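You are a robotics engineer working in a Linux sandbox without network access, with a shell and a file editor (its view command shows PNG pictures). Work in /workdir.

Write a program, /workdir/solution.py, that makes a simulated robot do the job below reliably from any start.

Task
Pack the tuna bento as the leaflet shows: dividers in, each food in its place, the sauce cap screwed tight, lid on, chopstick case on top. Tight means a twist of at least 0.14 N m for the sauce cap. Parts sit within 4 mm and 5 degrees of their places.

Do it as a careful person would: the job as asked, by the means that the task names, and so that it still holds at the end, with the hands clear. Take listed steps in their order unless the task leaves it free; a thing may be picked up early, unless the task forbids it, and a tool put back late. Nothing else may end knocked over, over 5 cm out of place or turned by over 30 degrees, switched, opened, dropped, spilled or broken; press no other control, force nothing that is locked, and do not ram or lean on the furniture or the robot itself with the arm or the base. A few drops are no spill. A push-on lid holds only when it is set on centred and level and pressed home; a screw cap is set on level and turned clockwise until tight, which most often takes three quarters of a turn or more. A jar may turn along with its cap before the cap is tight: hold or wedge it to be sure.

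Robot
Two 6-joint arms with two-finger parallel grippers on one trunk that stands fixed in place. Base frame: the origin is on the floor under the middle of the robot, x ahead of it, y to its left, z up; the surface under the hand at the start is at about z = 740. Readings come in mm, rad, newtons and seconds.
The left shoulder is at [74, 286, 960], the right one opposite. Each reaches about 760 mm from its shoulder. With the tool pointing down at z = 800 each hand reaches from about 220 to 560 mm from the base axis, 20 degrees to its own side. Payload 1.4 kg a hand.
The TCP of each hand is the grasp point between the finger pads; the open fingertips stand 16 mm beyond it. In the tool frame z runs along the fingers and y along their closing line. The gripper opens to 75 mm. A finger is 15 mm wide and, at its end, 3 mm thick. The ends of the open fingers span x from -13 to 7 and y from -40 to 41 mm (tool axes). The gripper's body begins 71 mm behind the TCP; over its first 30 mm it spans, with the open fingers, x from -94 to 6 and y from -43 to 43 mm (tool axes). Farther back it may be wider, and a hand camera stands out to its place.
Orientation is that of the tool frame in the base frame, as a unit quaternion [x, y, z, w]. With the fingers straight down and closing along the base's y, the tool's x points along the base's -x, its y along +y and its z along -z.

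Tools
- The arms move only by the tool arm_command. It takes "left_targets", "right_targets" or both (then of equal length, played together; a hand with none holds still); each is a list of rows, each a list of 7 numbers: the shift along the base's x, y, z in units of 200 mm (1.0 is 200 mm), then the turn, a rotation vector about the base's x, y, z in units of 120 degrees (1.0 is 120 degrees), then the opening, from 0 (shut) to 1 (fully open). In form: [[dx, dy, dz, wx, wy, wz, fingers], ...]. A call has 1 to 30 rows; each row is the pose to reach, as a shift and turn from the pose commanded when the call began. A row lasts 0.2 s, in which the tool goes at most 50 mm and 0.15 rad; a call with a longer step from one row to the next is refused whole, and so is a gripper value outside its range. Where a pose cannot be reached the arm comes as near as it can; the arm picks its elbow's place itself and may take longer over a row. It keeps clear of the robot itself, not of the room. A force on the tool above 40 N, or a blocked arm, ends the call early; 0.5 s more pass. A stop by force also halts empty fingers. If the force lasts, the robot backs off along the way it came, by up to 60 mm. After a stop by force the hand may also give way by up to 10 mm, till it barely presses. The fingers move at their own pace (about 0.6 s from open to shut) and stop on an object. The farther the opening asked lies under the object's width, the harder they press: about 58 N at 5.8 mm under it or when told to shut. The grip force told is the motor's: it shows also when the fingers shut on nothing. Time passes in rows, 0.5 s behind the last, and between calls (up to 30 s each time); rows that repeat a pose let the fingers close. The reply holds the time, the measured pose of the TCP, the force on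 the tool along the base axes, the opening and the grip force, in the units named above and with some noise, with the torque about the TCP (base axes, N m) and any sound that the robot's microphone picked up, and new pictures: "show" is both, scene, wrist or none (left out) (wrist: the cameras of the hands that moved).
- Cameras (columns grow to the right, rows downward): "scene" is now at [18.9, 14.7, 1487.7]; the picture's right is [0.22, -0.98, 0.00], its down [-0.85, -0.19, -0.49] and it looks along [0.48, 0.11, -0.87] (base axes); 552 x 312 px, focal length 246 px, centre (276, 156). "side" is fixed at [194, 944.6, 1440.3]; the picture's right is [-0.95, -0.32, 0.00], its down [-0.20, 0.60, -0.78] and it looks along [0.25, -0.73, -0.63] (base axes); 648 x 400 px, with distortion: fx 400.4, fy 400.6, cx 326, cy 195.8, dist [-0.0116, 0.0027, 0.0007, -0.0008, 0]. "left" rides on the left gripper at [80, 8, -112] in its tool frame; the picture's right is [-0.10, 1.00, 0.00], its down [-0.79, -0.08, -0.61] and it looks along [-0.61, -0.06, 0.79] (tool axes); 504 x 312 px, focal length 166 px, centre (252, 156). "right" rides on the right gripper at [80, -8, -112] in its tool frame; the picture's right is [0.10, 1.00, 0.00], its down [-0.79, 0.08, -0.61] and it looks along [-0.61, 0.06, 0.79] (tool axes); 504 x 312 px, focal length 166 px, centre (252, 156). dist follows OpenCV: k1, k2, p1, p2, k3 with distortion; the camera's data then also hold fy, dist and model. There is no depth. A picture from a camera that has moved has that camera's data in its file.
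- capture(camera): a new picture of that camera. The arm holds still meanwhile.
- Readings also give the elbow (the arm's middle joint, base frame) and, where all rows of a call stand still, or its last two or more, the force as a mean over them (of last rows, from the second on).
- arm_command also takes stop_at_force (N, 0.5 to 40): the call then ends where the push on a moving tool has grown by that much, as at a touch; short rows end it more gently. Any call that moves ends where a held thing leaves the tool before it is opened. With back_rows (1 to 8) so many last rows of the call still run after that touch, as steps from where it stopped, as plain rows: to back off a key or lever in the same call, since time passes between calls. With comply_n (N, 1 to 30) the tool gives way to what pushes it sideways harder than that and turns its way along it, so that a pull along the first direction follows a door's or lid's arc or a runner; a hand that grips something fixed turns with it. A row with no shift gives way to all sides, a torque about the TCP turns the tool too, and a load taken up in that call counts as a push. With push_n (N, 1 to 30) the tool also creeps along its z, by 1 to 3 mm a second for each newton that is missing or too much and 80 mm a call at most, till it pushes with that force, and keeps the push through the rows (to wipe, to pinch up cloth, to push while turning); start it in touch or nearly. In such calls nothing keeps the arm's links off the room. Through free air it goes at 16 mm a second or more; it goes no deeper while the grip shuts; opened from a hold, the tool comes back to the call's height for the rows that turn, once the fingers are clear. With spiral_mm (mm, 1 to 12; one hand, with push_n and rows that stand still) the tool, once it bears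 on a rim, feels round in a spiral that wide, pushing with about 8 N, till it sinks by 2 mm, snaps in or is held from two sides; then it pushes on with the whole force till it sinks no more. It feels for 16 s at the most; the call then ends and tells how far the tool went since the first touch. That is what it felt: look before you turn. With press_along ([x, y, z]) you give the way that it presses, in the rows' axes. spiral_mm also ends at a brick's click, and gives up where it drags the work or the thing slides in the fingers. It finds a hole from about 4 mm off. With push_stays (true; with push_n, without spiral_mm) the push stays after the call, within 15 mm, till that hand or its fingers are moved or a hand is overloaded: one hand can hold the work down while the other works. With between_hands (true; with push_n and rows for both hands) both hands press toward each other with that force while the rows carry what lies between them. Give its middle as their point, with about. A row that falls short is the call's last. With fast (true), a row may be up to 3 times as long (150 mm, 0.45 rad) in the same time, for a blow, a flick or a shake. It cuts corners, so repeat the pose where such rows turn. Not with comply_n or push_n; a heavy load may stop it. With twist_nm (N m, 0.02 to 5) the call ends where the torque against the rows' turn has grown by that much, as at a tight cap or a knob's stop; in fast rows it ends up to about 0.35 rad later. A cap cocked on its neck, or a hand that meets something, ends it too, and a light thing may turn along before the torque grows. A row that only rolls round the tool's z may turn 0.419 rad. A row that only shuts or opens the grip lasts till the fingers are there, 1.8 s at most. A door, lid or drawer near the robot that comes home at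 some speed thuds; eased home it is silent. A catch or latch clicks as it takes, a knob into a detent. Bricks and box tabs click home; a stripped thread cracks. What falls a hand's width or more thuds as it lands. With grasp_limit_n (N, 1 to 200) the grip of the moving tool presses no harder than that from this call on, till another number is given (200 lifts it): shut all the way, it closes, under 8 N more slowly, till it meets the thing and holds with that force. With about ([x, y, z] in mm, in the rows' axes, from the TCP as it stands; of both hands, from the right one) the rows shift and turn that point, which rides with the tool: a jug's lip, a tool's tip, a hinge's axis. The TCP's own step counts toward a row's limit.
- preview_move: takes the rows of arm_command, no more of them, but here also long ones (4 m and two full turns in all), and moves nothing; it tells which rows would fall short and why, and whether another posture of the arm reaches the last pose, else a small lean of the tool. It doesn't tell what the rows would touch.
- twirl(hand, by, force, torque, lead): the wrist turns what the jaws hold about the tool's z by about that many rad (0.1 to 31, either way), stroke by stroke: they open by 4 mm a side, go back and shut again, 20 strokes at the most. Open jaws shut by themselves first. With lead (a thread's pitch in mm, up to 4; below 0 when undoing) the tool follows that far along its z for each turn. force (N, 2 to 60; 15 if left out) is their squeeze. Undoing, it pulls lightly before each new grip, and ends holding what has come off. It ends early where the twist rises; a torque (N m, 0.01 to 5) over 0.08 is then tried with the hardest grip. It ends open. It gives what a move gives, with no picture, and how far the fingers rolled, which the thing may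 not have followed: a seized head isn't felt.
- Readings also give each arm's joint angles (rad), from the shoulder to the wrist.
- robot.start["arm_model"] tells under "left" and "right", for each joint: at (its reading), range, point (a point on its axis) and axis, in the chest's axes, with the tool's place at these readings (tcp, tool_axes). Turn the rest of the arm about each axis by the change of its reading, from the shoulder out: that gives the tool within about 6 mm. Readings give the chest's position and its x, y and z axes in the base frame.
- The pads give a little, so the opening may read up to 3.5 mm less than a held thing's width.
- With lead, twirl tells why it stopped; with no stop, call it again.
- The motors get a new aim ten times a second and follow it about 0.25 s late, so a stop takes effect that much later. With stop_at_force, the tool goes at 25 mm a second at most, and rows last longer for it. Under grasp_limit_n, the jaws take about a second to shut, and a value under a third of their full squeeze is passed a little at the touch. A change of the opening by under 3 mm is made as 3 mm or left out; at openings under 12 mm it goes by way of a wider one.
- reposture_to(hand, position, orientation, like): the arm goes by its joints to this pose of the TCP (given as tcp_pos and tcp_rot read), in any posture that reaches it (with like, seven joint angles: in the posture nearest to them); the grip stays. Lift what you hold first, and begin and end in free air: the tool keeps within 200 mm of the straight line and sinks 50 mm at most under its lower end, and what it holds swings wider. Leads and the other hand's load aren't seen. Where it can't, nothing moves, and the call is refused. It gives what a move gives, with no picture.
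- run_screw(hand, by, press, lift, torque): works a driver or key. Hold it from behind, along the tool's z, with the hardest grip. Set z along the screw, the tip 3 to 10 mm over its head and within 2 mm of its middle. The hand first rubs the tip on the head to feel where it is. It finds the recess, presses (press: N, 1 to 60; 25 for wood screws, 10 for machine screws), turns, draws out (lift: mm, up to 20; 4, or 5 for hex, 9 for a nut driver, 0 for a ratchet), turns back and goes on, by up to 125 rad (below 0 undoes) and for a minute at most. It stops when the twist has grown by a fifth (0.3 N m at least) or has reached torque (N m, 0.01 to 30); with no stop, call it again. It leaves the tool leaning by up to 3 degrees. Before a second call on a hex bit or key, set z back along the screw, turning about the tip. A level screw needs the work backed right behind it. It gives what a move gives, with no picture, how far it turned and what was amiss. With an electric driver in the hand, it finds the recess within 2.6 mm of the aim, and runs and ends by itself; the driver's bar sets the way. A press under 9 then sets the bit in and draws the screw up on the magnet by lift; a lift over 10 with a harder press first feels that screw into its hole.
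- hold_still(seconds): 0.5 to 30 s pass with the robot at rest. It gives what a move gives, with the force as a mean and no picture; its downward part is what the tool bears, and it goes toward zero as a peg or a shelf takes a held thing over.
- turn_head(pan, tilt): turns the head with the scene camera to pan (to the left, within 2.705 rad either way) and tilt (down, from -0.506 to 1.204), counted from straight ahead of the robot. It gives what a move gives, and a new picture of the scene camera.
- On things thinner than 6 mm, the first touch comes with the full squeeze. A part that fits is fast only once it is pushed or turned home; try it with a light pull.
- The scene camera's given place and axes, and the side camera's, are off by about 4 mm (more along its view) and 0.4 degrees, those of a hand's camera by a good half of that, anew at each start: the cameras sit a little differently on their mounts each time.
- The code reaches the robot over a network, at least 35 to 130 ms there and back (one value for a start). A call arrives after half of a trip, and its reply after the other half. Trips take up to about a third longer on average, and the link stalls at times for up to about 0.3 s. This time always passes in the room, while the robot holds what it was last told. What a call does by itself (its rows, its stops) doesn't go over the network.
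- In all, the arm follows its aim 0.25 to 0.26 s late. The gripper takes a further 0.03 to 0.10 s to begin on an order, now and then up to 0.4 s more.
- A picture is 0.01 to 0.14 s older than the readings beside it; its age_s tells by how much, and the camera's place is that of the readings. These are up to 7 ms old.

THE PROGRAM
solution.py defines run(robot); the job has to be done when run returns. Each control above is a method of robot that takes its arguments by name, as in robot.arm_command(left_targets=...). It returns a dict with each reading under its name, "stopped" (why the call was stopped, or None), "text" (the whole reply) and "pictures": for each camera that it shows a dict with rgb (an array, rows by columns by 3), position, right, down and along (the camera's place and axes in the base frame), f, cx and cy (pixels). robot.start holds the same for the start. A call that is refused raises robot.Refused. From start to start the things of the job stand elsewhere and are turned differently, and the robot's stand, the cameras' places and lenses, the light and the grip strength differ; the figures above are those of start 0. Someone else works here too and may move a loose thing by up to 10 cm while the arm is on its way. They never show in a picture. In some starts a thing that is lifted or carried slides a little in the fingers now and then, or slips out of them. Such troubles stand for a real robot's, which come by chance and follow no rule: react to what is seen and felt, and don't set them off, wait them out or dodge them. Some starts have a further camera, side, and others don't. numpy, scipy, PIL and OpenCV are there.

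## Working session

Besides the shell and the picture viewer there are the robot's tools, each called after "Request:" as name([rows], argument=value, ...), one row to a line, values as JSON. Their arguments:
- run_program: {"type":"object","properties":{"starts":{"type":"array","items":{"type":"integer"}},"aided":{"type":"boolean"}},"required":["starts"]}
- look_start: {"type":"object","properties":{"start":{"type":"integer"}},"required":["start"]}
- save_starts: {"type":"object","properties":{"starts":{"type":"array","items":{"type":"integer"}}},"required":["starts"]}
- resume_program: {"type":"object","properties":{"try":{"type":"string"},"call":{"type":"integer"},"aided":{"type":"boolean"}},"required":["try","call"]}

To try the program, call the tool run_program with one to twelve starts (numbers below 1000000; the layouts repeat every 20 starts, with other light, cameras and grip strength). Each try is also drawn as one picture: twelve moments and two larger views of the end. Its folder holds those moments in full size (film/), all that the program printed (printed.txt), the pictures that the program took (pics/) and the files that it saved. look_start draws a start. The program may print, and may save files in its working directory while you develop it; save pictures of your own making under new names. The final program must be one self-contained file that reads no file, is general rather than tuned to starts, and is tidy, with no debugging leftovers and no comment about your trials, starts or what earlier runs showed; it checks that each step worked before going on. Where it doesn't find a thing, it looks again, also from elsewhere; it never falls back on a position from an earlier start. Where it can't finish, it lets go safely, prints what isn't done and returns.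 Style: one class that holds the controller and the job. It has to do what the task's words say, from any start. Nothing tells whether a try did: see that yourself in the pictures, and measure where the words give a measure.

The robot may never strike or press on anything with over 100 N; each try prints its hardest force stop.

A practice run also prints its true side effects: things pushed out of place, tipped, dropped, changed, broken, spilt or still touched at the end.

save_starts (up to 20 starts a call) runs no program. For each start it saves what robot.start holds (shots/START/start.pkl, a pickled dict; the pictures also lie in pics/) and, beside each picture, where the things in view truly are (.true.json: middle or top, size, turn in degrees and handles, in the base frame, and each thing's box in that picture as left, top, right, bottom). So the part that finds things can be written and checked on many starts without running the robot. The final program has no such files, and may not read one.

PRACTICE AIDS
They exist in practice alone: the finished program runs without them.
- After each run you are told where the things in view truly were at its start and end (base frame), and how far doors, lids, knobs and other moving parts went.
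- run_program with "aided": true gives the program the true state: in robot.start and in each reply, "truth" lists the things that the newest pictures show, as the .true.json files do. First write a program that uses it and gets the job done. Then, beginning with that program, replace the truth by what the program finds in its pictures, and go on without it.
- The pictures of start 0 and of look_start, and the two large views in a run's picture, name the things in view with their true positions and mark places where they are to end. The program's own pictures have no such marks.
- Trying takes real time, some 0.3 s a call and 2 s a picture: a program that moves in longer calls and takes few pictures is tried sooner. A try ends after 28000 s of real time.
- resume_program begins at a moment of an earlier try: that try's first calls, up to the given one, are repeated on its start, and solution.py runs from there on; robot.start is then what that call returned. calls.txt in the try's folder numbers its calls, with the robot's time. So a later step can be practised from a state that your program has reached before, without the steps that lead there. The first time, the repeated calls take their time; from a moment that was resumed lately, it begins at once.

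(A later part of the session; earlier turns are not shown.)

```bash
cd /workdir && cat src/15_vision.py src/16_room.py src/17_match.py
```

```text
# ---------------------------------------------------------------- pictures

LEVELS = 44
CELL = 3.0
OPPONENT = np.array([[0.7, -0.7, 0], [0.4, 0.4, -0.8], [0.23, 0.23, 0.23]], np.float32)


def colour_features(rgb):
    total = rgb.sum(-1) + 30
    return 100 * np.stack([np.log(total / 480), (rgb[..., 0] - rgb[..., 1]) / total,
                           (rgb[..., 1] - rgb[..., 2]) / total], -1)


def colour_table():
    """For each material and colour bin: from 1 (looks like it) to -1 (looks like something else)."""
    level = (np.arange(LEVELS) + 0.5)**2 * 400 / LEVELS**2
    features = colour_features(np.c_[tuple(grid(level, level, level))])
    fits = []
    for values in COLOURS.values():
        mean, spread, (ya, yb, ab) = np.reshape(values, (3, 3))
        cov = np.outer(spread, spread) * [[1, ya, yb], [ya, 1, ab], [yb, ab, 1]] + np.diag([0, 0.4, 0.4])
        away = features - mean
        fits.append(-4 * np.log1p((away @ inv(cov) * away).sum(1) / 5) - np.log(np.linalg.det(cov)) / 2)
    fits = np.array(fits)
    rivals = [np.delete(fits, k, 0).max(0).clip(-13) for k in range(len(fits))]
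    table = np.clip((fits - rivals + 1.2) / 2.5, -1, 1).astype(np.float32)
    glossy = [table[[MATERIALS.index(name) for name in names]].max(0) for names in GLOSSY.values()]
    red, dark, glare = glossy[0], glossy[-2], np.minimum(glossy[-1], 0.1)
    return np.r_[table, glossy, [np.maximum(dark, glare), 0.6 * dark.clip(0), np.maximum(red, glare)]]


LIKENESS = colour_table()


def board_balance(pixels):
    """Gains that give the board its usual hue, from pixels most of which show it; None if they are too few."""
    pixels = pixels[(pixels[:, 1] > 50) & (pixels[:, 0] < 252)] + 1.0
    hue = pixels / pixels[:, 1:2] / [1.105, 1, 0.765]
    hue = hue[(abs(hue[:, 0] - 1) < 0.2) & (abs(hue[:, 2] - 1) < 0.25)]
    if len(hue) < 150:
        return None
    return 1 / np.median(hue[hue[:, 0] < np.quantile(hue[:, 0], 0.25) + 0.04], 0)


def make_view(picture):
    pose = shift(*picture['position'])
    pose[:3, :3] = Rotation.from_matrix(np.c_[picture['right'], picture['down'], picture['along']]).as_matrix()
    return SimpleNamespace(pose=pose, hand=None, f=picture['f'], centre=np.array([picture['cx'], picture['cy']]) - 0.5,
                           bins=picture['rgb'].reshape(-1, 3), free=np.ones(picture['rgb'].shape[:2], np.uint8))


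def develop(view, rgb, gains):
    """Evens out light and colour cast, and sorts the pixels into colour bins."""
    rgb = rgb.astype(np.float32) * (gains * 105 / rgb.mean()).astype(np.float32)
    level = np.minimum(np.sqrt(cv2.GaussianBlur(rgb, (0, 0), 0.5) / 400) * LEVELS, LEVELS - 1).astype(np.int32)
    view.bins = level.reshape(-1, 3) @ np.array([LEVELS**2, LEVELS, 1], np.int32)
    view.colour = cv2.GaussianBlur(rgb @ OPPONENT.T, (0, 0), 0.6)


def project(view, points):
    """Pixels of points given in the camera's frame."""
    return points[..., :2] / np.maximum(points[..., 2:], 1) * view.f + view.centre


def look_up(view, pixels):
    """Colour bins at these pixels, and whether the pixels show the room rather than the hand."""
    rows, columns = view.free.shape
    u, v = np.moveaxis((pixels + 0.5).astype(np.int32), -1, 0)
    inside = (u > 0) & (u < columns - 1) & (v > 0) & (v < rows - 1)
    index = np.where(inside, v * columns + u, 0)
    return view.bins[index], inside & (view.free.ravel()[index] > 0)


def mask_hand(view, opening):
    """Marks the pixels that the view's own fingers and gripper cover."""
    to_camera = inv(CAMERA_MOUNT[view.hand])
    parts = [finger[(finger[:, 2] <= top) & (finger[:, 2] >= top - 30)]
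             for finger in finger_points(opening, 6) for top in (16, -2, -26, -44)]
    for part in parts + [np.c_[tuple(grid([-94, 8], [-48, 48], [-69, -101]))]]:
        hull = cv2.convexHull(project(view, carry(to_camera, part)).round().astype(np.int32))
        cv2.fillConvexPoly(view.free, hull, 0)
        cv2.polylines(view.free, [hull], True, 0, 7)


def hidden(eye, points, blocks):
    """Which points lie behind one of the blocks, which are (inverse poses, half sizes)."""
    into, half = blocks
    if not len(half):
        return np.zeros(len(points), bool)
    start = carry(into, eye[None])
    ray = carry(into, points) - start + 1e-9
    enter, leave = (-np.sign(ray) * half[:, None] - start) / ray, (np.sign(ray) * half[:, None] - start) / ray
    enter, leave = enter.max(-1), leave.min(-1)
    return ((enter < leave) & (enter > 0) & (enter < 1 - 2.5 / norm(ray, axis=-1))).any(0)


def agreement(view, shape, poses, blocks):
    """How many pixels speak for each pose less those against it, and how many pixels the shape covers in view.

    poses and blocks are in the camera's frame; what is hidden is judged at the first pose.
    """
    points = carry(poses[0], shape.points)
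    keep = (shape.normal[shape.face] @ poses[0, :3, :3].T * unit(points)).sum(1) < 0.45
    keep[keep] = ~hidden(np.zeros(3), points[keep], blocks)
    if shape.lined:
        keep &= ~hidden(inv(poses[0])[:3, 3], shape.points, (shift(*-shape.boxes[:, 0].T), shape.boxes[:, 1] - 1))
    poses, face = poses.astype(np.float32), shape.face[keep]
    points = carry(poses, shape.points[keep].astype(np.float32))
    normals = shape.normal[face].astype(np.float32) @ np.swapaxes(poses[:, :3, :3], 1, 2)
    bins, seen = look_up(view, project(view, points))
    cover = np.maximum(-np.einsum('pnk,pnk->pn', normals, points), 0) / np.maximum(points[..., 2], 30)**3
    cover = cover * (seen & (points[..., 2] > 30)) * shape.patch * view.f**2
    return (cover * LIKENESS[shape.material[face], bins]).sum(1), cover.sum(1)


def search(view, shape, pose, cov, blocks, rng, rounds=5, count=160):
    """The pose near this one (camera frame; cov in the shape's own) that the colours speak for most.

    Returns the pose, the agreeing area in square mm and the share of the visible area that agrees.
    """
    def rate(steps):
        return np.array(agreement(view, shape, pose @ twist(steps), blocks)) * (max(pose[2, 3], 30) / view.f)**2

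    size = 4 * np.prod(np.sort(shape.half)[1:])
    root = np.linalg.cholesky(cov + 1e-10 * np.eye(6))
    mean, spread = np.zeros(6), 1.3 * np.eye(6)
    for _ in range(rounds):
        draws = np.vstack([mean, mean + rng.standard_normal((count, 6)) @ spread.T])
        merit = 40 * rate(draws @ root.T)[0] / size - (draws**2).sum(1) / 2
        best = draws[np.argsort(-merit)[:count // 10]]
        mean = np.average(best, 0, np.linspace(1, 0.1, len(best)))
        spread = np.linalg.cholesky(np.cov(best.T) + 0.1 * spread @ spread.T)
    area, cover = rate((root @ mean)[None])[:, 0]
    return pose @ twist(root @ mean), area, area / max(cover, 0.15 * size)


def edge_points(view, shape, pose, blocks):
    """Points along the edges that show at this pose, their normals in the picture, and the faces on either side."""
    facing = ((inv(pose)[:3, 3] - shape.middle) * shape.normal).sum(1) > 0
    sides = np.where(facing[shape.sides[:, :1]], shape.sides, shape.sides[:, ::-1])
    crease = facing[sides[:, 1]] | shape.lined
    shows = facing[sides[:, 0]] & (~crease | (np.diff(shape.material[sides])[:, 0] != 0))
    length = np.cumsum(norm(shape.ends[:, 1] - shape.ends[:, 0], axis=1) * shows)
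    count = int(np.clip(length[-1] / 2, 2, 240))
    along = (np.arange(count) + 0.5) / count * length[-1]
    edge = np.searchsorted(length, along)
    tangent = unit(shape.ends[edge, 1] - shape.ends[edge, 0])
    points = shape.ends[edge, 1] - tangent * (length[edge] - along)[:, None]
    seen = carry(pose, points)
    pixels = project(view, seen)
    normal = unit(project(view, carry(pose, points + tangent)) - pixels)[:, ::-1] * [1, -1]
    inward = project(view, carry(pose, points + unit(shape.middle[sides[edge, 0]] - points))) - pixels
    normal *= -np.sign((inward * normal).sum(1, keepdims=True))
    keep = look_up(view, pixels)[1] & (seen[:, 2] > 30) & ~hidden(np.zeros(3), seen, blocks)
    return points[keep], pixels[keep], normal[keep], shape.material[sides[edge[keep]]], crease[edge[keep]]


def find_edges(view, shape, pixels, normal, materials, crease, reach, sharp=False):
    """Offset of the picture's edge along each normal, and its weight.

    The materials' likeness tells roughly where the edge is; the steepest change of colour tells exactly.
    With sharp, any strong change of colour counts too: shade and mirroring disguise the materials.
    """
    steps = np.arange(-reach - 3, reach + 3.01, 0.5)
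    line = (pixels[:, None] + normal[:, None] * steps[:, None]).astype(np.float32)
    bins, seen = look_up(view, line)
    colour = cv2.remap(view.colour, line[..., 0], line[..., 1], cv2.INTER_CUBIC, borderMode=cv2.BORDER_REPLICATE)
    belongs = np.where(crease[:, None], (LIKENESS[materials[:, :1], bins] - LIKENESS[materials[:, 1:], bins]) / 2,
                       LIKENESS[np.unique(shape.material)[:, None, None], bins].max(0))
    drop = sum(belongs[:, 6 - k:len(steps) - 6 - k] - belongs[:, 6 + k:len(steps) - 6 + k] for k in (1, 2, 3, 4)) / 8
    if sharp:
        contrast = norm(colour[:, 3:-9] - colour[:, 9:-3], axis=2) / (colour[:, 6:-6, 2] + 15)
        drop = np.maximum(drop, 0.3 * drop) + 0.7 * np.tanh(contrast / 0.4)
    rows = np.arange(len(pixels))[:, None]
    rough = (drop * (1 - 0.3 * (steps[6:-6] / reach)**2)).argmax(1)[:, None] + 6
    near = colour[rows, rough + np.arange(-6, 7)]
    profile = (near * unit(near[:, 2:5].sum(1) - near[:, 8:11].sum(1))[:, None]).sum(-1)
    slope = profile[:, :-4] - profile[:, 4:]
    peak = slope[:, 1:-1].argmax(1)[:, None] + 1
    before, top, after = slope[rows, peak + [-1, 0, 1]].T
    offset = steps[rough + peak - 4][:, 0] + (before - after) / 4 / np.minimum(before - 2 * top + after, -1e-3)
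    good = (top > 4) & (top >= np.maximum(before, after)) & seen[rows, rough + [-3, 3]].all(1)
    good &= drop[rows, rough - 6][:, 0] > 0.25
    return np.where(good, offset, 0), good / (0.3 + 5 / np.maximum(top, 1))**2


def fit_edges(view, shape, pose, cov, blocks, reaches=(4, 3, 2, 2)):
    """Fits the shape's edges, starting from a pose (camera frame) that is known within cov.

    Returns the pose that the edges alone ask for, its information matrix and the share of edge points found.
    A seventh unknown takes up how much blur widens the outline.
    """
    prior = np.zeros((7, 7))
    prior[:6, :6], prior[6, 6] = inv(cov + 1e-8 * np.eye(6)), 1 / 0.45**2
    state = np.zeros(7)
    for reach in reaches:
        now = pose @ twist(state[:6])
        points, pixels, normal, materials, crease = edge_points(view, shape, now, blocks)
        if len(points) < 12:
            return pose, np.zeros((6, 6)), 0.0
        offset, weight = find_edges(view, shape, pixels, normal, materials, crease, reach, shape.small)
        seen = carry(now, points)
        pull = np.c_[normal, -(normal * seen[:, :2]).sum(1) / seen[:, 2]] * view.f / seen[:, 2:] @ now[:3, :3]
        slopes = np.c_[pull, np.cross(points, pull), ~crease | shape.lined]
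        wanted = offset + slopes[:, :6] @ state[:6]
        for _ in range(4):
            miss = wanted - slopes @ state
            weighted = slopes.T * weight * min(1, 60 / len(points)) / (1 + (miss / (0.25 * reach))**2)
            info, force = weighted @ slopes, weighted @ wanted
            state = np.linalg.solve(info + prior, force)
    share = np.mean((weight > 0) & (abs(wanted - slopes @ state) < 0.9))
    blur = info[:6, 6] / (info[6, 6] + prior[6, 6])
    info, force = info[:6, :6] - np.outer(blur, info[6, :6]), force[:6] - blur * force[6]
    return pose @ twist(np.linalg.solve(info + 1e-3 * prior[:6, :6], force + 1e-3 * prior[:6, :6] @ state[:6])), \
        info, share


# ---------------------------------------------------------------- distances

def distances(points, solids):
    """Distance of each point from the nearest solid (pose, half sizes, corner radius), up to 60 mm."""
    flat = points.reshape(-1, 3).astype(np.float32)
    least, low, high = np.full(len(flat), 60.0), flat.min(0, initial=1e4), flat.max(0, initial=-1e4)
    for pose, half, corner in solids:
        middle, extent = pose[:3, 3], abs(pose[:3, :3]) @ half + 60
        if (middle - extent < high).all() and (middle + extent > low).all():
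            near = np.flatnonzero(abs(flat[:, 2] - middle[2]) < extent[2])
            near = near[(abs(flat[near, :2] - middle[:2]) < extent[:2]).all(1)]
            x, y, z = (abs((flat[near] - middle) @ pose[:3, :3]) - half + [corner, corner, 0]).T
            side = np.hypot(x.clip(0), y.clip(0)) + np.minimum(np.maximum(x, y), 0) - corner
            gap = np.hypot(side.clip(0), z.clip(0)) + np.minimum(np.maximum(side, z), 0)
            least[near] = np.minimum(least[near], gap)
    return least.reshape(points.shape[:-1])


def hand_points(opening, step=5):
    """Balls (x, y, z, radius) that stand for the hand, in the tool's frame."""
    fingers = finger_points(opening, step).reshape(-1, 3)
    return np.r_[np.c_[fingers, np.zeros(len(fingers))], np.c_[BODY_POINTS, np.full(len(BODY_POINTS), 8)]]


def opened(balls, openings):
    """The points of a shut hand's balls, with the fingers moved to each of these openings."""
    sides = np.repeat([1, -1, 0], [(len(balls) - len(BODY_POINTS)) // 2] * 2 + [len(BODY_POINTS)])
    return balls[:, :3] + sides[:, None] * [0, 0.5, 0] * openings[..., None, None]


def corner_points(shape, step=12):
    """Points along the edges of the shape's bulk."""
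    x, y, z = shape.half
    if not shape.period:
        angle, height = grid(np.arange(16) * np.pi / 8, [-z, z])
        return np.c_[x * np.cos(angle), x * np.sin(angle), height]
    points = np.c_[tuple(grid(*(np.linspace(-1, 1, int(2 * half / step) + 2) for half in shape.half)))]
    return points[(abs(points) == 1).sum(1) >= 2] * shape.half


def straight(start, goal, step, slow=True):
    """Poses along a straight way, at most step mm apart, closer together towards the end."""
    way = untwist(inv(start) @ goal)
    count = max(norm(way[:3]) / step, norm(way[3:]) * 250 / step, 1)
    share = np.linspace(0, 1, int(count) + 2)[1:]
    return start @ twist((share * (1.6 - 0.6 * share) if slow else share)[:, None] * way)


def covered(view, blocks):
    """A copy of the view in which these blocks (camera frame) count as not seen."""
    rows, columns = view.free.shape
    v, u = grid(np.arange(2, rows, 4), np.arange(2, columns, 4))
    behind = hidden(np.zeros(3), 2e3 * np.c_[(np.c_[u, v] - view.centre) / view.f, np.ones(len(u))], blocks)
    behind = cv2.resize(behind.reshape(rows // 4, -1).astype(np.uint8), (columns, rows))
    return SimpleNamespace(**{**vars(view), 'free': view.free * (1 - behind)})


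def resting_turns(kind, tumbled):
    """The ways in which a thing may lie, upright first, each with the height of its middle.

    Things that look alike from above and below, or from all sides, have fewer ways that can be told apart.
    """
    shape = SHAPES[kind]
    x, y, z = shape.half
    ways = [(np.eye(4), z)]
    if shape.small and kind not in ('rice ball', 'cap'):
        ways += [(turn(1, np.pi / 2), x)] + [(turn(1, np.pi), z)] * (tumbled and kind not in ('roll', 'omelette'))
    if kind.endswith('divider') and tumbled:
        ways += [(turn(0, np.pi / 2), y)]
    return ways


def outline_share(view, shape, pose, blocks):
    """The share of the shape's edges that the picture shows at this pose (camera frame)."""
    _, pixels, normal, materials, crease = edge_points(view, shape, pose, blocks)
    if len(pixels) < 8:
        return 0.0
    return np.mean(find_edges(view, shape, pixels, normal, materials, crease, 2)[1] > 0)


def matches(sights, shape, rest, ground, count):
    """Places and yaws at which the shape's top, turned by `rest`, matches the pictures best.

    ground is a grid of points, CELL apart, at the height of that top.
    """
    cells, points = ground.shape[:2], ground.reshape(-1, 3).astype(np.float32)
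    upward = (shape.normal[shape.face] @ rest[2, :3]).clip(0)
    materials = np.unique(shape.material[shape.face[upward > 0.3]])
    maps, weights = np.zeros((len(materials), len(points)), np.float32), 1e-4
    for view, to_camera, _ in sights:
        seen = carry(to_camera.astype(np.float32), points)
        bins, free = look_up(view, project(view, seen))
        weight = free * (seen[:, 2] > 30) * (view.f / norm(seen, axis=1))**2 * (unit(seen) @ to_camera[:3, 2])**4
        maps, weights = maps + LIKENESS[materials[:, None], bins] * weight, weights + weight
    maps = ((maps - 1e-4) / weights).astype(np.float32).reshape(-1, *cells)
    maps -= np.array([cv2.GaussianBlur(each, (0, 0), 30 / CELL) for each in maps])
    reach = int(norm(shape.half) / CELL) + 1
    span = shape.period if rest[2, 2]**2 > 0.5 else 2 * np.pi
    best, best_yaw = np.full(cells, -np.inf), np.zeros(cells)
    for yaw in np.arange(0, span + 1e-3, min(0.5, 6 / shape.half.max())):
        spots = (carry(turn(2, yaw) @ rest, shape.points)[:, :2] / CELL).round().astype(int) + reach
        score = 0
        for material, likeness in zip(materials, maps):
            kernel = np.zeros((2 * reach + 1,) * 2, np.float32)
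            np.add.at(kernel, tuple(spots.T), upward * (shape.material[shape.face] == material) * shape.patch)
            score = score + cv2.filter2D(likeness, -1, kernel, borderType=cv2.BORDER_CONSTANT)
        best_yaw[score > best], best = yaw, np.maximum(best, score)
    found = []
    while len(found) < count and best.max() > 0:
        cell = np.unravel_index(best.argmax(), cells)
        found.append(shift(*ground[cell][:2]) @ turn(2, best_yaw[cell]) @ rest)
        best[norm(ground - ground[cell], axis=2) < 24] = 0
    return found
```

```bash
cd /workdir && cat src/18_grips.py src/20_class.py src/25_track.py
```

```text
# ---------------------------------------------------------------- grips and places

HOVER = 55.0
FINE = np.array([1.0, 1.0, 1.5, 0.02, 0.02, 0.02])
PITCHES = np.array([-45, -35, -25, -16, -8, 0, 8, 16, 25, 33, 40, 45, 48]) * DEG
# Where things are taken if not across their middle: x, y, z, the hand's heading, width, depth of the tips, cost.
HANDLES = {
    'box': [(0, y, 20, heading, 4.6, 16, 0) for y in (-85.8, 85.8) for heading in (0, 180)]
    + [(x, y, 20, heading, 4.6, 16, 0.8) for x in (-121.5, 121.5) for y in (-25, 25) for heading in (90, 270)],
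    'long divider': [(34, 0, 13, 180, 5, 16, 0), (-34, 0, 13, 0, 5, 16, 0)],
    'short divider': [(x, 0, 13, heading, 5, 16, 0.5 * ((x > 0) == (heading == 0)))
                      for x in (-24, 24) for heading in (0, 180)],
    'lid': [(0, 0, 5, heading, 33, 3.5, 0) for heading in (0, 180)]
    + [(0, y, 5, heading, 3.6, 3.5, 3) for y in (-14.7, 14.7) for heading in (0, 180)],
    'case': [(x, 0, 0, heading, 22, depth, cost) for heading in (0, 180)
             for x, depth, cost in ((0, 4.5, 0), (0, -4.5, 1.2), (-60, 4.5, 0.8), (60, 4.5, 0.8))],
    'closed pot': [(0, 0, 12, heading, 38.8, 3.5, 0) for heading in range(0, 360, 15)],
}
SQUEEZE = {'box': 58, 'long divider': 58, 'short divider': 58, 'lid': 30, 'case': 25, 'pot': 15, 'cap': 30,
           'closed pot': 30}
SOFT_SQUEEZE = 3.5
# The leaflet's places: x to the right and y to the back for someone who faces the gold fan, and the turn.
PLACES = {'long divider': [(0, 0, 0)], 'short divider': [(-40.2, 0, 90), (40.2, 0, 90)],
          'tuna': [(-24.5, 43, 0), (24.5, 43, 0), (0, 43, 0)], 'omelette': [(64, 43, 0), (98, 43, 0)],
          'rice ball': [(-99, 43, 0), (-63, 43, 0)], 'ginger cup': [(18.75, -43, 0)], 'bean cup': [(-18.75, -43, 0)],
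          'roll': [(-99, -43, 0), (-63, -43, 0)], 'pot': [(81, -43, 0)]}
LID_PLACE, CASE_PLACE = shift(z=32.5), shift(z=40.5)
# The left arm's joint angles at which it shows the pot to the right hand, and the twist that it gives the cap.
SHOWING, TIGHT = np.array([-0.35, 0.52, 1.7, 0.15, -0.55, 0]), 0.2


def resting_frame(shape, pose):
    """The turn, in a thing's own frame, whose z is the axis that points most nearly up."""
    up = pose[2, :3]
    if abs(up[2]) > norm(up[:2]):
        return turn(1, np.pi * (up[2] < 0))
    heading = np.arctan2(up[1], up[0])
    return turn(2, np.round(heading / (np.pi / 2)) * np.pi / 2 if shape.period else heading) @ turn(1, np.pi / 2)


def levelled(shape, pose):
    """The pose set level on the side that is lowest, with the middle at z = 0, and the middle's height over that side."""
    rest = resting_frame(shape, pose)
    level = shift(*pose[:2, 3]) @ turn(2, yaw_of(pose @ rest)) @ inv(rest)
    return level, abs(level[2, :3]) @ shape.half if shape.period else shape.half[2 * int(abs(level[2, 2]) > 0.5)]


def handles(kind, pose):
    """Where a thing that lies like this can be taken: poses in its frame whose y is the closing line, and for
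    each the width, the depth of the fingertips, the cost, and how far along and up the grip may be shifted."""
    shape = SHAPES[kind]
    rest = resting_frame(shape, pose) if shape.small else np.eye(4)
    half = abs(rest[:3, :3].T) @ shape.half if shape.period else np.roll(shape.half, int(abs(rest[2, 2]) < 0.5))
    circular = not shape.period and abs(rest[2, 2]) > 0.5
    if kind in HANDLES and (shape.period or circular):
        rows = [row + (0, 0) for row in HANDLES[kind]]
    else:
        deepest = max(half[2] - 4.5, 3)
        rows = [(0, 0, 0, heading, 2 * half[int(heading % 180 == 0)], depth, 0.1 * (deepest - depth),
                 max(half[int(heading % 180 > 0)] - 9, 0) * (not circular), 0.3 * half[2])
                for heading in range(0, 360, 15 if circular else 90) for depth in {deepest, 3, 0.5}]
    x, y, z, heading, *figures = np.array(rows).T
    return rest @ shift(x, y, z) @ turn(2, heading * DEG), np.array(figures).T


def grip_poses(anchors, figures, draws):
    """The tool's poses for grips at these handles, the same once the pads have set the thing straight between
    them, and their costs.  A draw is pitch, skew, incline and the shares of the shifts along and up."""
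    (_, depth, cost, along, rise), (pitch, skew, incline, *shares) = figures.T, draws.T
    along, rise = along * shares[0], rise * shares[1]
    anchors, hand = anchors @ shift(along, 0, rise), turn(1, pitch) @ FLIP @ shift(2.5, 0, depth - 16)
    return (anchors @ turn(2, skew) @ turn(0, incline) @ hand, anchors @ turn(0, incline / 2 * (rise > 0)) @ hand,
            cost + 1.2 * abs(pitch) + 4 * abs(skew) + 4 * abs(incline) + 0.06 * abs(along) + 0.15 * rise)


def backed(tools, distance):
    """The tool's poses drawn upward by this distance, in the plane of its fingers."""
    way = unit([0, 0, 1] - tools[..., :3, 1] * tools[..., 2:3, 1]) * np.asarray(distance)[..., None]
    return shift(*np.moveaxis(way, -1, 0)) @ tools


# ---------------------------------------------------------------- the controller and the job

KINDS = (['box', 'lid', 'case', 'long divider'] + ['short divider'] * 2 + ['tuna'] * 3 + ['omelette'] * 2
         + ['rice ball'] * 2 + ['ginger cup', 'bean cup'] + ['roll'] * 2 + ['pot', 'cap'])
PARKED = {'left': np.array([1.25, -0.15, 1.5, 1.4, 0, 0]), 'right': np.array([-0.15, -0.4, 1.3, 1.4, 0, 0])}
JOINT_LEVER = np.array([400, 450, 450, 250, 180, 120])
JOINT_JOLT = np.array([2, 5, 5, 4, 2.5, 2.5]) / 1e3
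JOINT_CHOICES = np.c_[tuple(grid(*[[0, 1]] * 6))][1:]


class BentoPacker:
    def __init__(self, robot):
        self.robot = robot
        self.rng = np.random.default_rng(0)
        self.arms = {hand: SimpleNamespace(q=None, goal=None, command=None, slack=np.zeros(6), width=75.0,
                                           opening=75.0, margin=45, hold=0, sliding=None, lifted=None, errors=ERROR_MEAN.copy(),
                                           rows=np.arange(36) + 36 * k)
                     for k, hand in enumerate(SIDE)}
        self.things = [SimpleNamespace(kind=kind, shape=SHAPES[kind], pose=None, holder=None, doubtful=False,
                                       tumbled=False, place=None, heading=np.zeros(3),
                                       rows=np.arange(6) + 72 + 6 * k)
                       for k, kind in enumerate(KINDS)]
        self.box, self.lid, self.case, *self.dividers = self.things[:6]
        self.pot, self.cap = self.things[-2:]
        self.cov = np.diag(np.r_[ERROR_SPREAD, ERROR_SPREAD, np.zeros(6 * len(KINDS))]**2)
        self.gains, self.fixtures, self.floors, self.board, self.leaflet = {}, [], [], None, None
        self.front, self.examined = np.eye(4), None
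        self.take_readings(robot.start)

    # ------------------------------------------------------------ moving the arms

    def take_readings(self, reply):
        for hand, arm in self.arms.items():
            angles, side = reply[hand + '_joint angles'], SIDE[hand]
            tool = forward(hand, [-side * angles[0], angles[1], angles[3], angles[4],
                                  side * (angles[5] - np.pi / 2), side * angles[6]])
            tool[:3, 3] = reply[hand + '_tcp_pos']
            self.joints_moved(arm, inverse(hand, tool))
            arm.width = reply[hand + '_width']
        return reply

    def joints_moved(self, arm, q):
        """Follows the joints' play; the wandering part of the errors is forgotten with the way covered."""
        if arm.q is not None:
            moved = np.sign(q - arm.q) * np.maximum(abs(q - arm.q) - 0.0015, 0)
            arm.slack = np.clip(arm.slack + moved / 0.003, -1, 1)
            kept, rows = np.exp(-norm(moved) / 0.6 - 0.2 * np.minimum(abs(moved) / 0.01, 1)), arm.rows[WANDER]
            arm.errors[WANDER] *= kept
            self.cov[rows] *= kept[:, None]
            self.cov[:, rows] *= kept
            self.cov[rows, rows] += (1 - kept**2) * ERROR_SPREAD[WANDER]**2
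        arm.q = q
        if arm.command is None:
            arm.goal = q

    def tool(self, hand):
        arm = self.arms[hand]
        return true_tool(hand, arm.q, arm.slack, arm.errors)

    def joints_for(self, hand, tools):
        """The readings at which the tool truly has these poses, coming from where the arm is."""
        arm, q = self.arms[hand], inverse(hand, tools)
        for _ in range(3):
            slack = np.clip(arm.slack + (q - arm.q) / 0.006, -1, 1)
            q = inverse(hand, forward(hand, q) @ inv(true_tool(hand, q, slack, arm.errors)) @ tools)
        return q

    def regain_command(self, hand):
        """Rows count from the commanded pose, which is unknown at the start and after a stop: set it anew."""
        arm = self.arms[hand]
        q = np.clip(arm.q, JOINT_LOW, JOINT_HIGH)
        tool = forward(hand, q)
        arm.command, arm.goal = q, q
        try:
            self.take_readings(self.robot.reposture_to(hand=hand, position=tool[:3, 3].tolist(),
                                                       orientation=Rotation.from_matrix(tool[:3, :3]).as_quat().tolist()))
        except self.robot.Refused:
            arm.command = arm.q

    def play(self, hand, commands, opening=None, **options):
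        """Runs the arm through these joint commands; returns the last reply, or None if it was stopped."""
        arm = self.arms[hand]
        if arm.command is None:
            self.regain_command(hand)
        arm.opening = arm.opening if opening is None else float(np.clip(opening, 0, 75))
        dense = [arm.command]
        for q in commands:
            step = untwist(inv(forward(hand, dense[-1])) @ forward(hand, q))
            count = int(max(norm(step[:3]) / 44, norm(step[3:]) / 0.135, abs(q - dense[-1]).max() / 0.15)) + 1
            dense += list(np.linspace(dense[-1], q, count + 1)[1:])
        for first in range(1, len(dense), 30):
            start, tools = forward(hand, arm.command), forward(hand, dense[first:first + 30])
            rows = np.c_[(tools - start)[:, :3, 3] / 200, untwist(tools @ inv(start))[:, 3:] / (120 * DEG),
                         np.full(len(tools), arm.opening / 75)]
            reply = self.take_readings(self.robot.arm_command(**{hand + '_targets': rows.tolist()}, **options))
            arm.command = dense[first + len(tools) - 1]
            if reply['stopped'] or 'push_n' in options or any('out of reach' in key for key in reply):
                for each in self.arms.values():
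                    each.command, each.goal = None, each.q
                reply = None
                break
        self.check_hold(hand)
        return reply

    def check_hold(self, hand):
        arm, thing = self.arms[hand], self.held(hand)
        if thing is not None and arm.width < arm.hold:
            pose = self.where(thing)
            self.assume(thing, shift(z=BOARD_Z + thing.shape.half[2] - pose[2, 3]) @ pose, np.eye(6))
            thing.doubtful = thing.tumbled = True
            raise RuntimeError(f'the {thing.kind} slipped out of the fingers')

    def follow(self, hand, path, opening=None, rest=2, **options):
        """Follows a path of readings, each joint led by as much as friction holds it back."""
        arm = self.arms[hand]
        if arm.command is None:
            self.regain_command(hand)
        path = np.vstack([arm.goal, path])
        lag = friction_lag(hand, path)
        lead, commands = np.clip((arm.command - arm.goal) / lag[0], -1, 1), []
        for k in range(1, len(path)):
            lead = np.clip(lead + (path[k] - path[k - 1]) / 0.004, -1, 1)
            commands.append(path[k] + lead * lag[k])
        arm.goal = path[-1]
        return self.play(hand, commands + commands[-1:] * rest, opening, **options)

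    def sweep(self, hand, way, pace):
        """A path by the joints through these angles, which slows down towards each of them."""
        path = [self.arms[hand].goal]
        for goal in way:
            start = path[-1]
            step = untwist(inv(forward(hand, start)) @ forward(hand, goal))
            count = max(norm(step[:3]) / 34, norm(step[3:]) / 0.11, abs(goal - start).max() / 0.11) / pace
            if count > 0.05:
                share = np.r_[np.linspace(0, 1 - 0.4 / max(count, 1), int(count) + 2)[1:], 1]
                path += list(start + share[:, None] * (goal - start))
        return path[1:] + path[-1:]

    def miss(self, hand, target):
        return untwist(inv(self.tool(hand)) @ target)

    def settle(self, hand, target, tolerance, tries=6):
        """Works the tool up to this pose against the joints' friction, moving as few joints as will do."""
        arm, tolerance = self.arms[hand], np.array(tolerance)
        for _ in range(tries):
            miss = self.miss(hand, target) / tolerance
            if arm.command is None or abs(miss).max() < 1:
                break
            slopes = (untwist(inv(forward(hand, arm.q)) @ forward(hand, arm.q + 1e-5 * np.eye(6))) / tolerance).T * 1e5
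            some = slopes * JOINT_CHOICES[:, None]
            ways = np.linalg.solve(np.swapaxes(some, 1, 2) @ some + 400 * np.eye(6), (miss @ some)[..., None])[..., 0]
            jolt = JOINT_CHOICES @ (norm(slopes, axis=0) * JOINT_JOLT)**2
            way = ways[np.argmin(((ways @ slopes.T - miss)**2).sum(1) + 0.4 * jolt)]
            sign = np.sign(way)
            lag = friction_lag(hand, arm.q)
            lead = np.clip(sign * (arm.command - arm.q) + np.maximum(0.002, 0.6 * abs(way)),
                           lag + arm.errors[12:18] * (1 - sign * arm.slack) + abs(way), 1.4 * lag + 0.012 + abs(way))
            self.play(hand, [np.where(sign, arm.q + sign * lead, arm.command)] * 3)
        arm.goal = arm.q

    # ------------------------------------------------------------ seeing

    def view_of(self, camera, picture):
        view = make_view(picture)
        if camera in self.arms:
            arm = self.arms[camera]
            self.joints_moved(arm, inverse(camera, view.pose @ inv(CAMERA_MOUNT[camera])))
            view.hand, view.q, view.slack = camera, arm.q, arm.slack
            mask_hand(view, arm.width)
        spots = np.c_[tuple(grid(np.linspace(-0.9, 0.9, 30), np.linspace(-0.95, 0.95, 70), [1]))] * BOARD_HALF
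        board = shift(470, 80, BOARD_Z - 5) if self.board is None else self.board
        pixels, seen = look_up(view, project(view, carry(inv(self.camera(view)) @ board, spots)))
        balance = board_balance(pixels[seen])
        if balance is not None:
            self.gains.setdefault(camera, []).append(balance)
        develop(view, picture['rgb'], np.median(self.gains.get(camera, [np.ones(3)])[-9:], 0))
        return view

    def picture(self, camera):
        return self.view_of(camera, self.robot.capture(camera=camera)['pictures'][camera])

    def camera(self, view):
        if view.hand is None:
            return view.pose
        errors = self.arms[view.hand].errors
        return true_tool(view.hand, view.q, view.slack, errors) @ true_mount(view.hand, errors)

    def frame(self, holder):
        """A thing's pose is kept in the frame of what holds it: a hand, the box, or None for the room."""
        return np.eye(4) if holder is None else self.where(self.box) if holder == 'box' else self.tool(holder)

    def where(self, thing):
        return self.frame(thing.holder) @ thing.pose

    def known(self, without=()):
        return [thing for thing in self.things if thing.pose is not None and all(thing is not x for x in without)]

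    def blocks(self, frame=np.eye(4), without=()):
        """The boxes that stand for all known things but these, in this frame."""
        known = self.known(without)
        into = [shift(*-thing.shape.boxes[:, 0].T) @ inv(self.where(thing)) @ frame for thing in known]
        return (np.concatenate(into + [np.zeros((0, 4, 4))]),
                np.concatenate([thing.shape.boxes[:, 1] for thing in known] + [np.zeros((0, 3))]))

    def spread(self, thing, pose, sideways, up, tilt, yaw):
        """Covariance in a thing's own frame, from spreads along and about the room's axes."""
        yaw = yaw if thing.shape.period or tilt_of(pose) > 1 else 0
        axes = np.kron(np.eye(2), pose[:3, :3])
        return axes.T @ np.diag(np.square([sideways, sideways, up, tilt, tilt, yaw])) @ axes

    def assume(self, thing, pose, cov, holder=None):
        """Starts a thing's estimate afresh from its pose in the room."""
        thing.pose, thing.holder = inv(self.frame(holder)) @ pose, holder
        self.cov[thing.rows], self.cov[:, thing.rows] = 0, 0
        self.cov[np.ix_(thing.rows, thing.rows)] = cov

    def loosen(self, thing, sideways, up=0.0, tilt=0.0, yaw=0.0):
        self.cov[np.ix_(thing.rows, thing.rows)] += self.spread(thing, self.where(thing), sideways, up, tilt, yaw)

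    def expect(self, view, thing, change=np.zeros(84)):
        """The thing's pose in the camera's frame, and its slopes by the arms' errors, the box's pose and its own."""
        changes = change + np.vstack([np.zeros(84), 1e-5 * np.eye(84)])
        errors = {hand: arm.errors + changes[:, arm.rows] for hand, arm in self.arms.items()}
        camera = true_tool(view.hand, view.q, view.slack, errors[view.hand]) @ true_mount(view.hand, errors[view.hand])
        frame = np.eye(4)
        if thing.holder == 'box':
            frame = self.where(self.box) @ twist(changes[:, self.box.rows])
        elif thing.holder:
            arm = self.arms[thing.holder]
            frame = true_tool(thing.holder, arm.q, arm.slack, errors[thing.holder])
        poses = inv(camera) @ frame @ thing.pose @ twist(changes[:, 78:])
        return poses[0], untwist(inv(poses[0]) @ poses[1:]).T / 1e-5

    def fuse(self, view, thing, seen, info):
        """Kalman update with a pose seen by a hand's camera.  Returns how unlikely it was, or None if it is refused."""
        rows = np.r_[:78, thing.rows]
        noise = np.diag(np.square([0.15] * 3 + [0.04 if thing.shape.small else 0.2 / thing.shape.half.max()] * 3))
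        ray = inv(seen)[:3, 3]
        noise[:3, :3] += np.outer(ray, ray) * 0.05**2 * thing.shape.small
        change = np.zeros(len(self.cov))
        for _ in range(3):
            expected, slopes = self.expect(view, thing, change[rows])
            news = untwist(inv(expected) @ seen) + slopes @ change[rows]
            shared = self.cov[:, rows] @ slopes.T
            narrowing = np.eye(6) + info @ (1.01 * slopes @ shared[rows] + noise)
            trust = np.linalg.solve(narrowing, info)
            change = shared @ trust @ news
        if news @ trust @ news > 35:
            return None
        self.cov = self.cov - shared @ trust @ shared.T
        self.cov = (self.cov + self.cov.T) / 2
        for arm in self.arms.values():
            arm.errors = arm.errors + change[arm.rows]
        for other in self.known():
            other.pose = other.pose @ twist(change[other.rows])
        return news @ trust @ news + np.linalg.slogdet(narrowing)[1]

    def observe(self, view, thing):
        """Looks for the thing where it is expected and takes in what the view shows.

        Returns how well the view bears the estimate out, or 0 if the thing isn't there.
        """
        rows, shape = np.r_[:78, thing.rows], thing.shape
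        pose, slopes = self.expect(view, thing)
        cov = slopes @ self.cov[np.ix_(rows, rows)] @ slopes.T
        blocks = self.blocks(self.camera(view), [thing])
        if thing.holder == view.hand and self.arms[view.hand].width > 18:
            view = SimpleNamespace(**{**vars(view), 'free': np.ones_like(view.free)})
        blur = np.sqrt(np.trace(cov[:3, :3]) + np.trace(cov[3:, 3:]) * shape.half.max()**2)
        start, _, share = search(view, shape, pose, cov, blocks, self.rng, int(np.clip(2 * np.log(blur), 0, 7)))
        if blur > 8:
            cov = cov * (8 / blur)**2 + np.diag(np.square([1.5] * 3 + [0.015] * 3))
        starts = [(start, (3, 2, 2) if shape.small or blur < 4 else (8, 5, 3, 2, 2))] + [(pose, (5, 3, 2, 2))] * shape.small
        seen, info, found = max((fit_edges(view, shape, each, 4 * cov, blocks, reaches) for each, reaches in starts),
                                key=lambda fit: fit[2])
        self.stats = share, found, start, seen
        if found < (0.55 if share < 0.2 else 0.4 if shape.small else 0.3):
            return 0
        surprise = self.fuse(view, thing, seen, info)
        return 0 if surprise is None else found * np.exp(-surprise / 70)

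    def choose(self, views, thing, ways):
        """Keeps that one of the ways (pose, covariance) for the thing which the views bear out best, if any."""
        def snapshot():
            return self.cov.copy(), [each.pose for each in self.things], [arm.errors for arm in self.arms.values()]

        def restore(cov, poses, errors):
            self.cov = cov.copy()
            for each, pose in zip(self.things, poses):
                each.pose = pose
            for arm, values in zip(self.arms.values(), errors):
                arm.errors = values

        trials = [(0, snapshot())]
        for pose, cov in ways:
            self.assume(thing, pose, cov, thing.holder)
            trials.append((sum(self.observe(view, thing) for view in views), snapshot()))
            restore(*trials[0][1])
        merit, state = max(trials, key=lambda trial: trial[0])
        restore(*state)
        self.merits = [trial[0] for trial in trials]
        return merit > 0.3 * len(views)

    def shown(self, view, thing):
        """The share of the thing's outline that ought to show in the view."""
        camera = self.camera(view)
        points = carry(inv(camera) @ self.where(thing), corner_points(thing.shape) * [1, 1, 0] + [0, 0, thing.shape.half[2]])
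        free = look_up(view, project(view, points))[1] & (points[:, 2] > 30)
        return np.mean(free & ~hidden(np.zeros(3), points, self.blocks(camera, [thing])))
```

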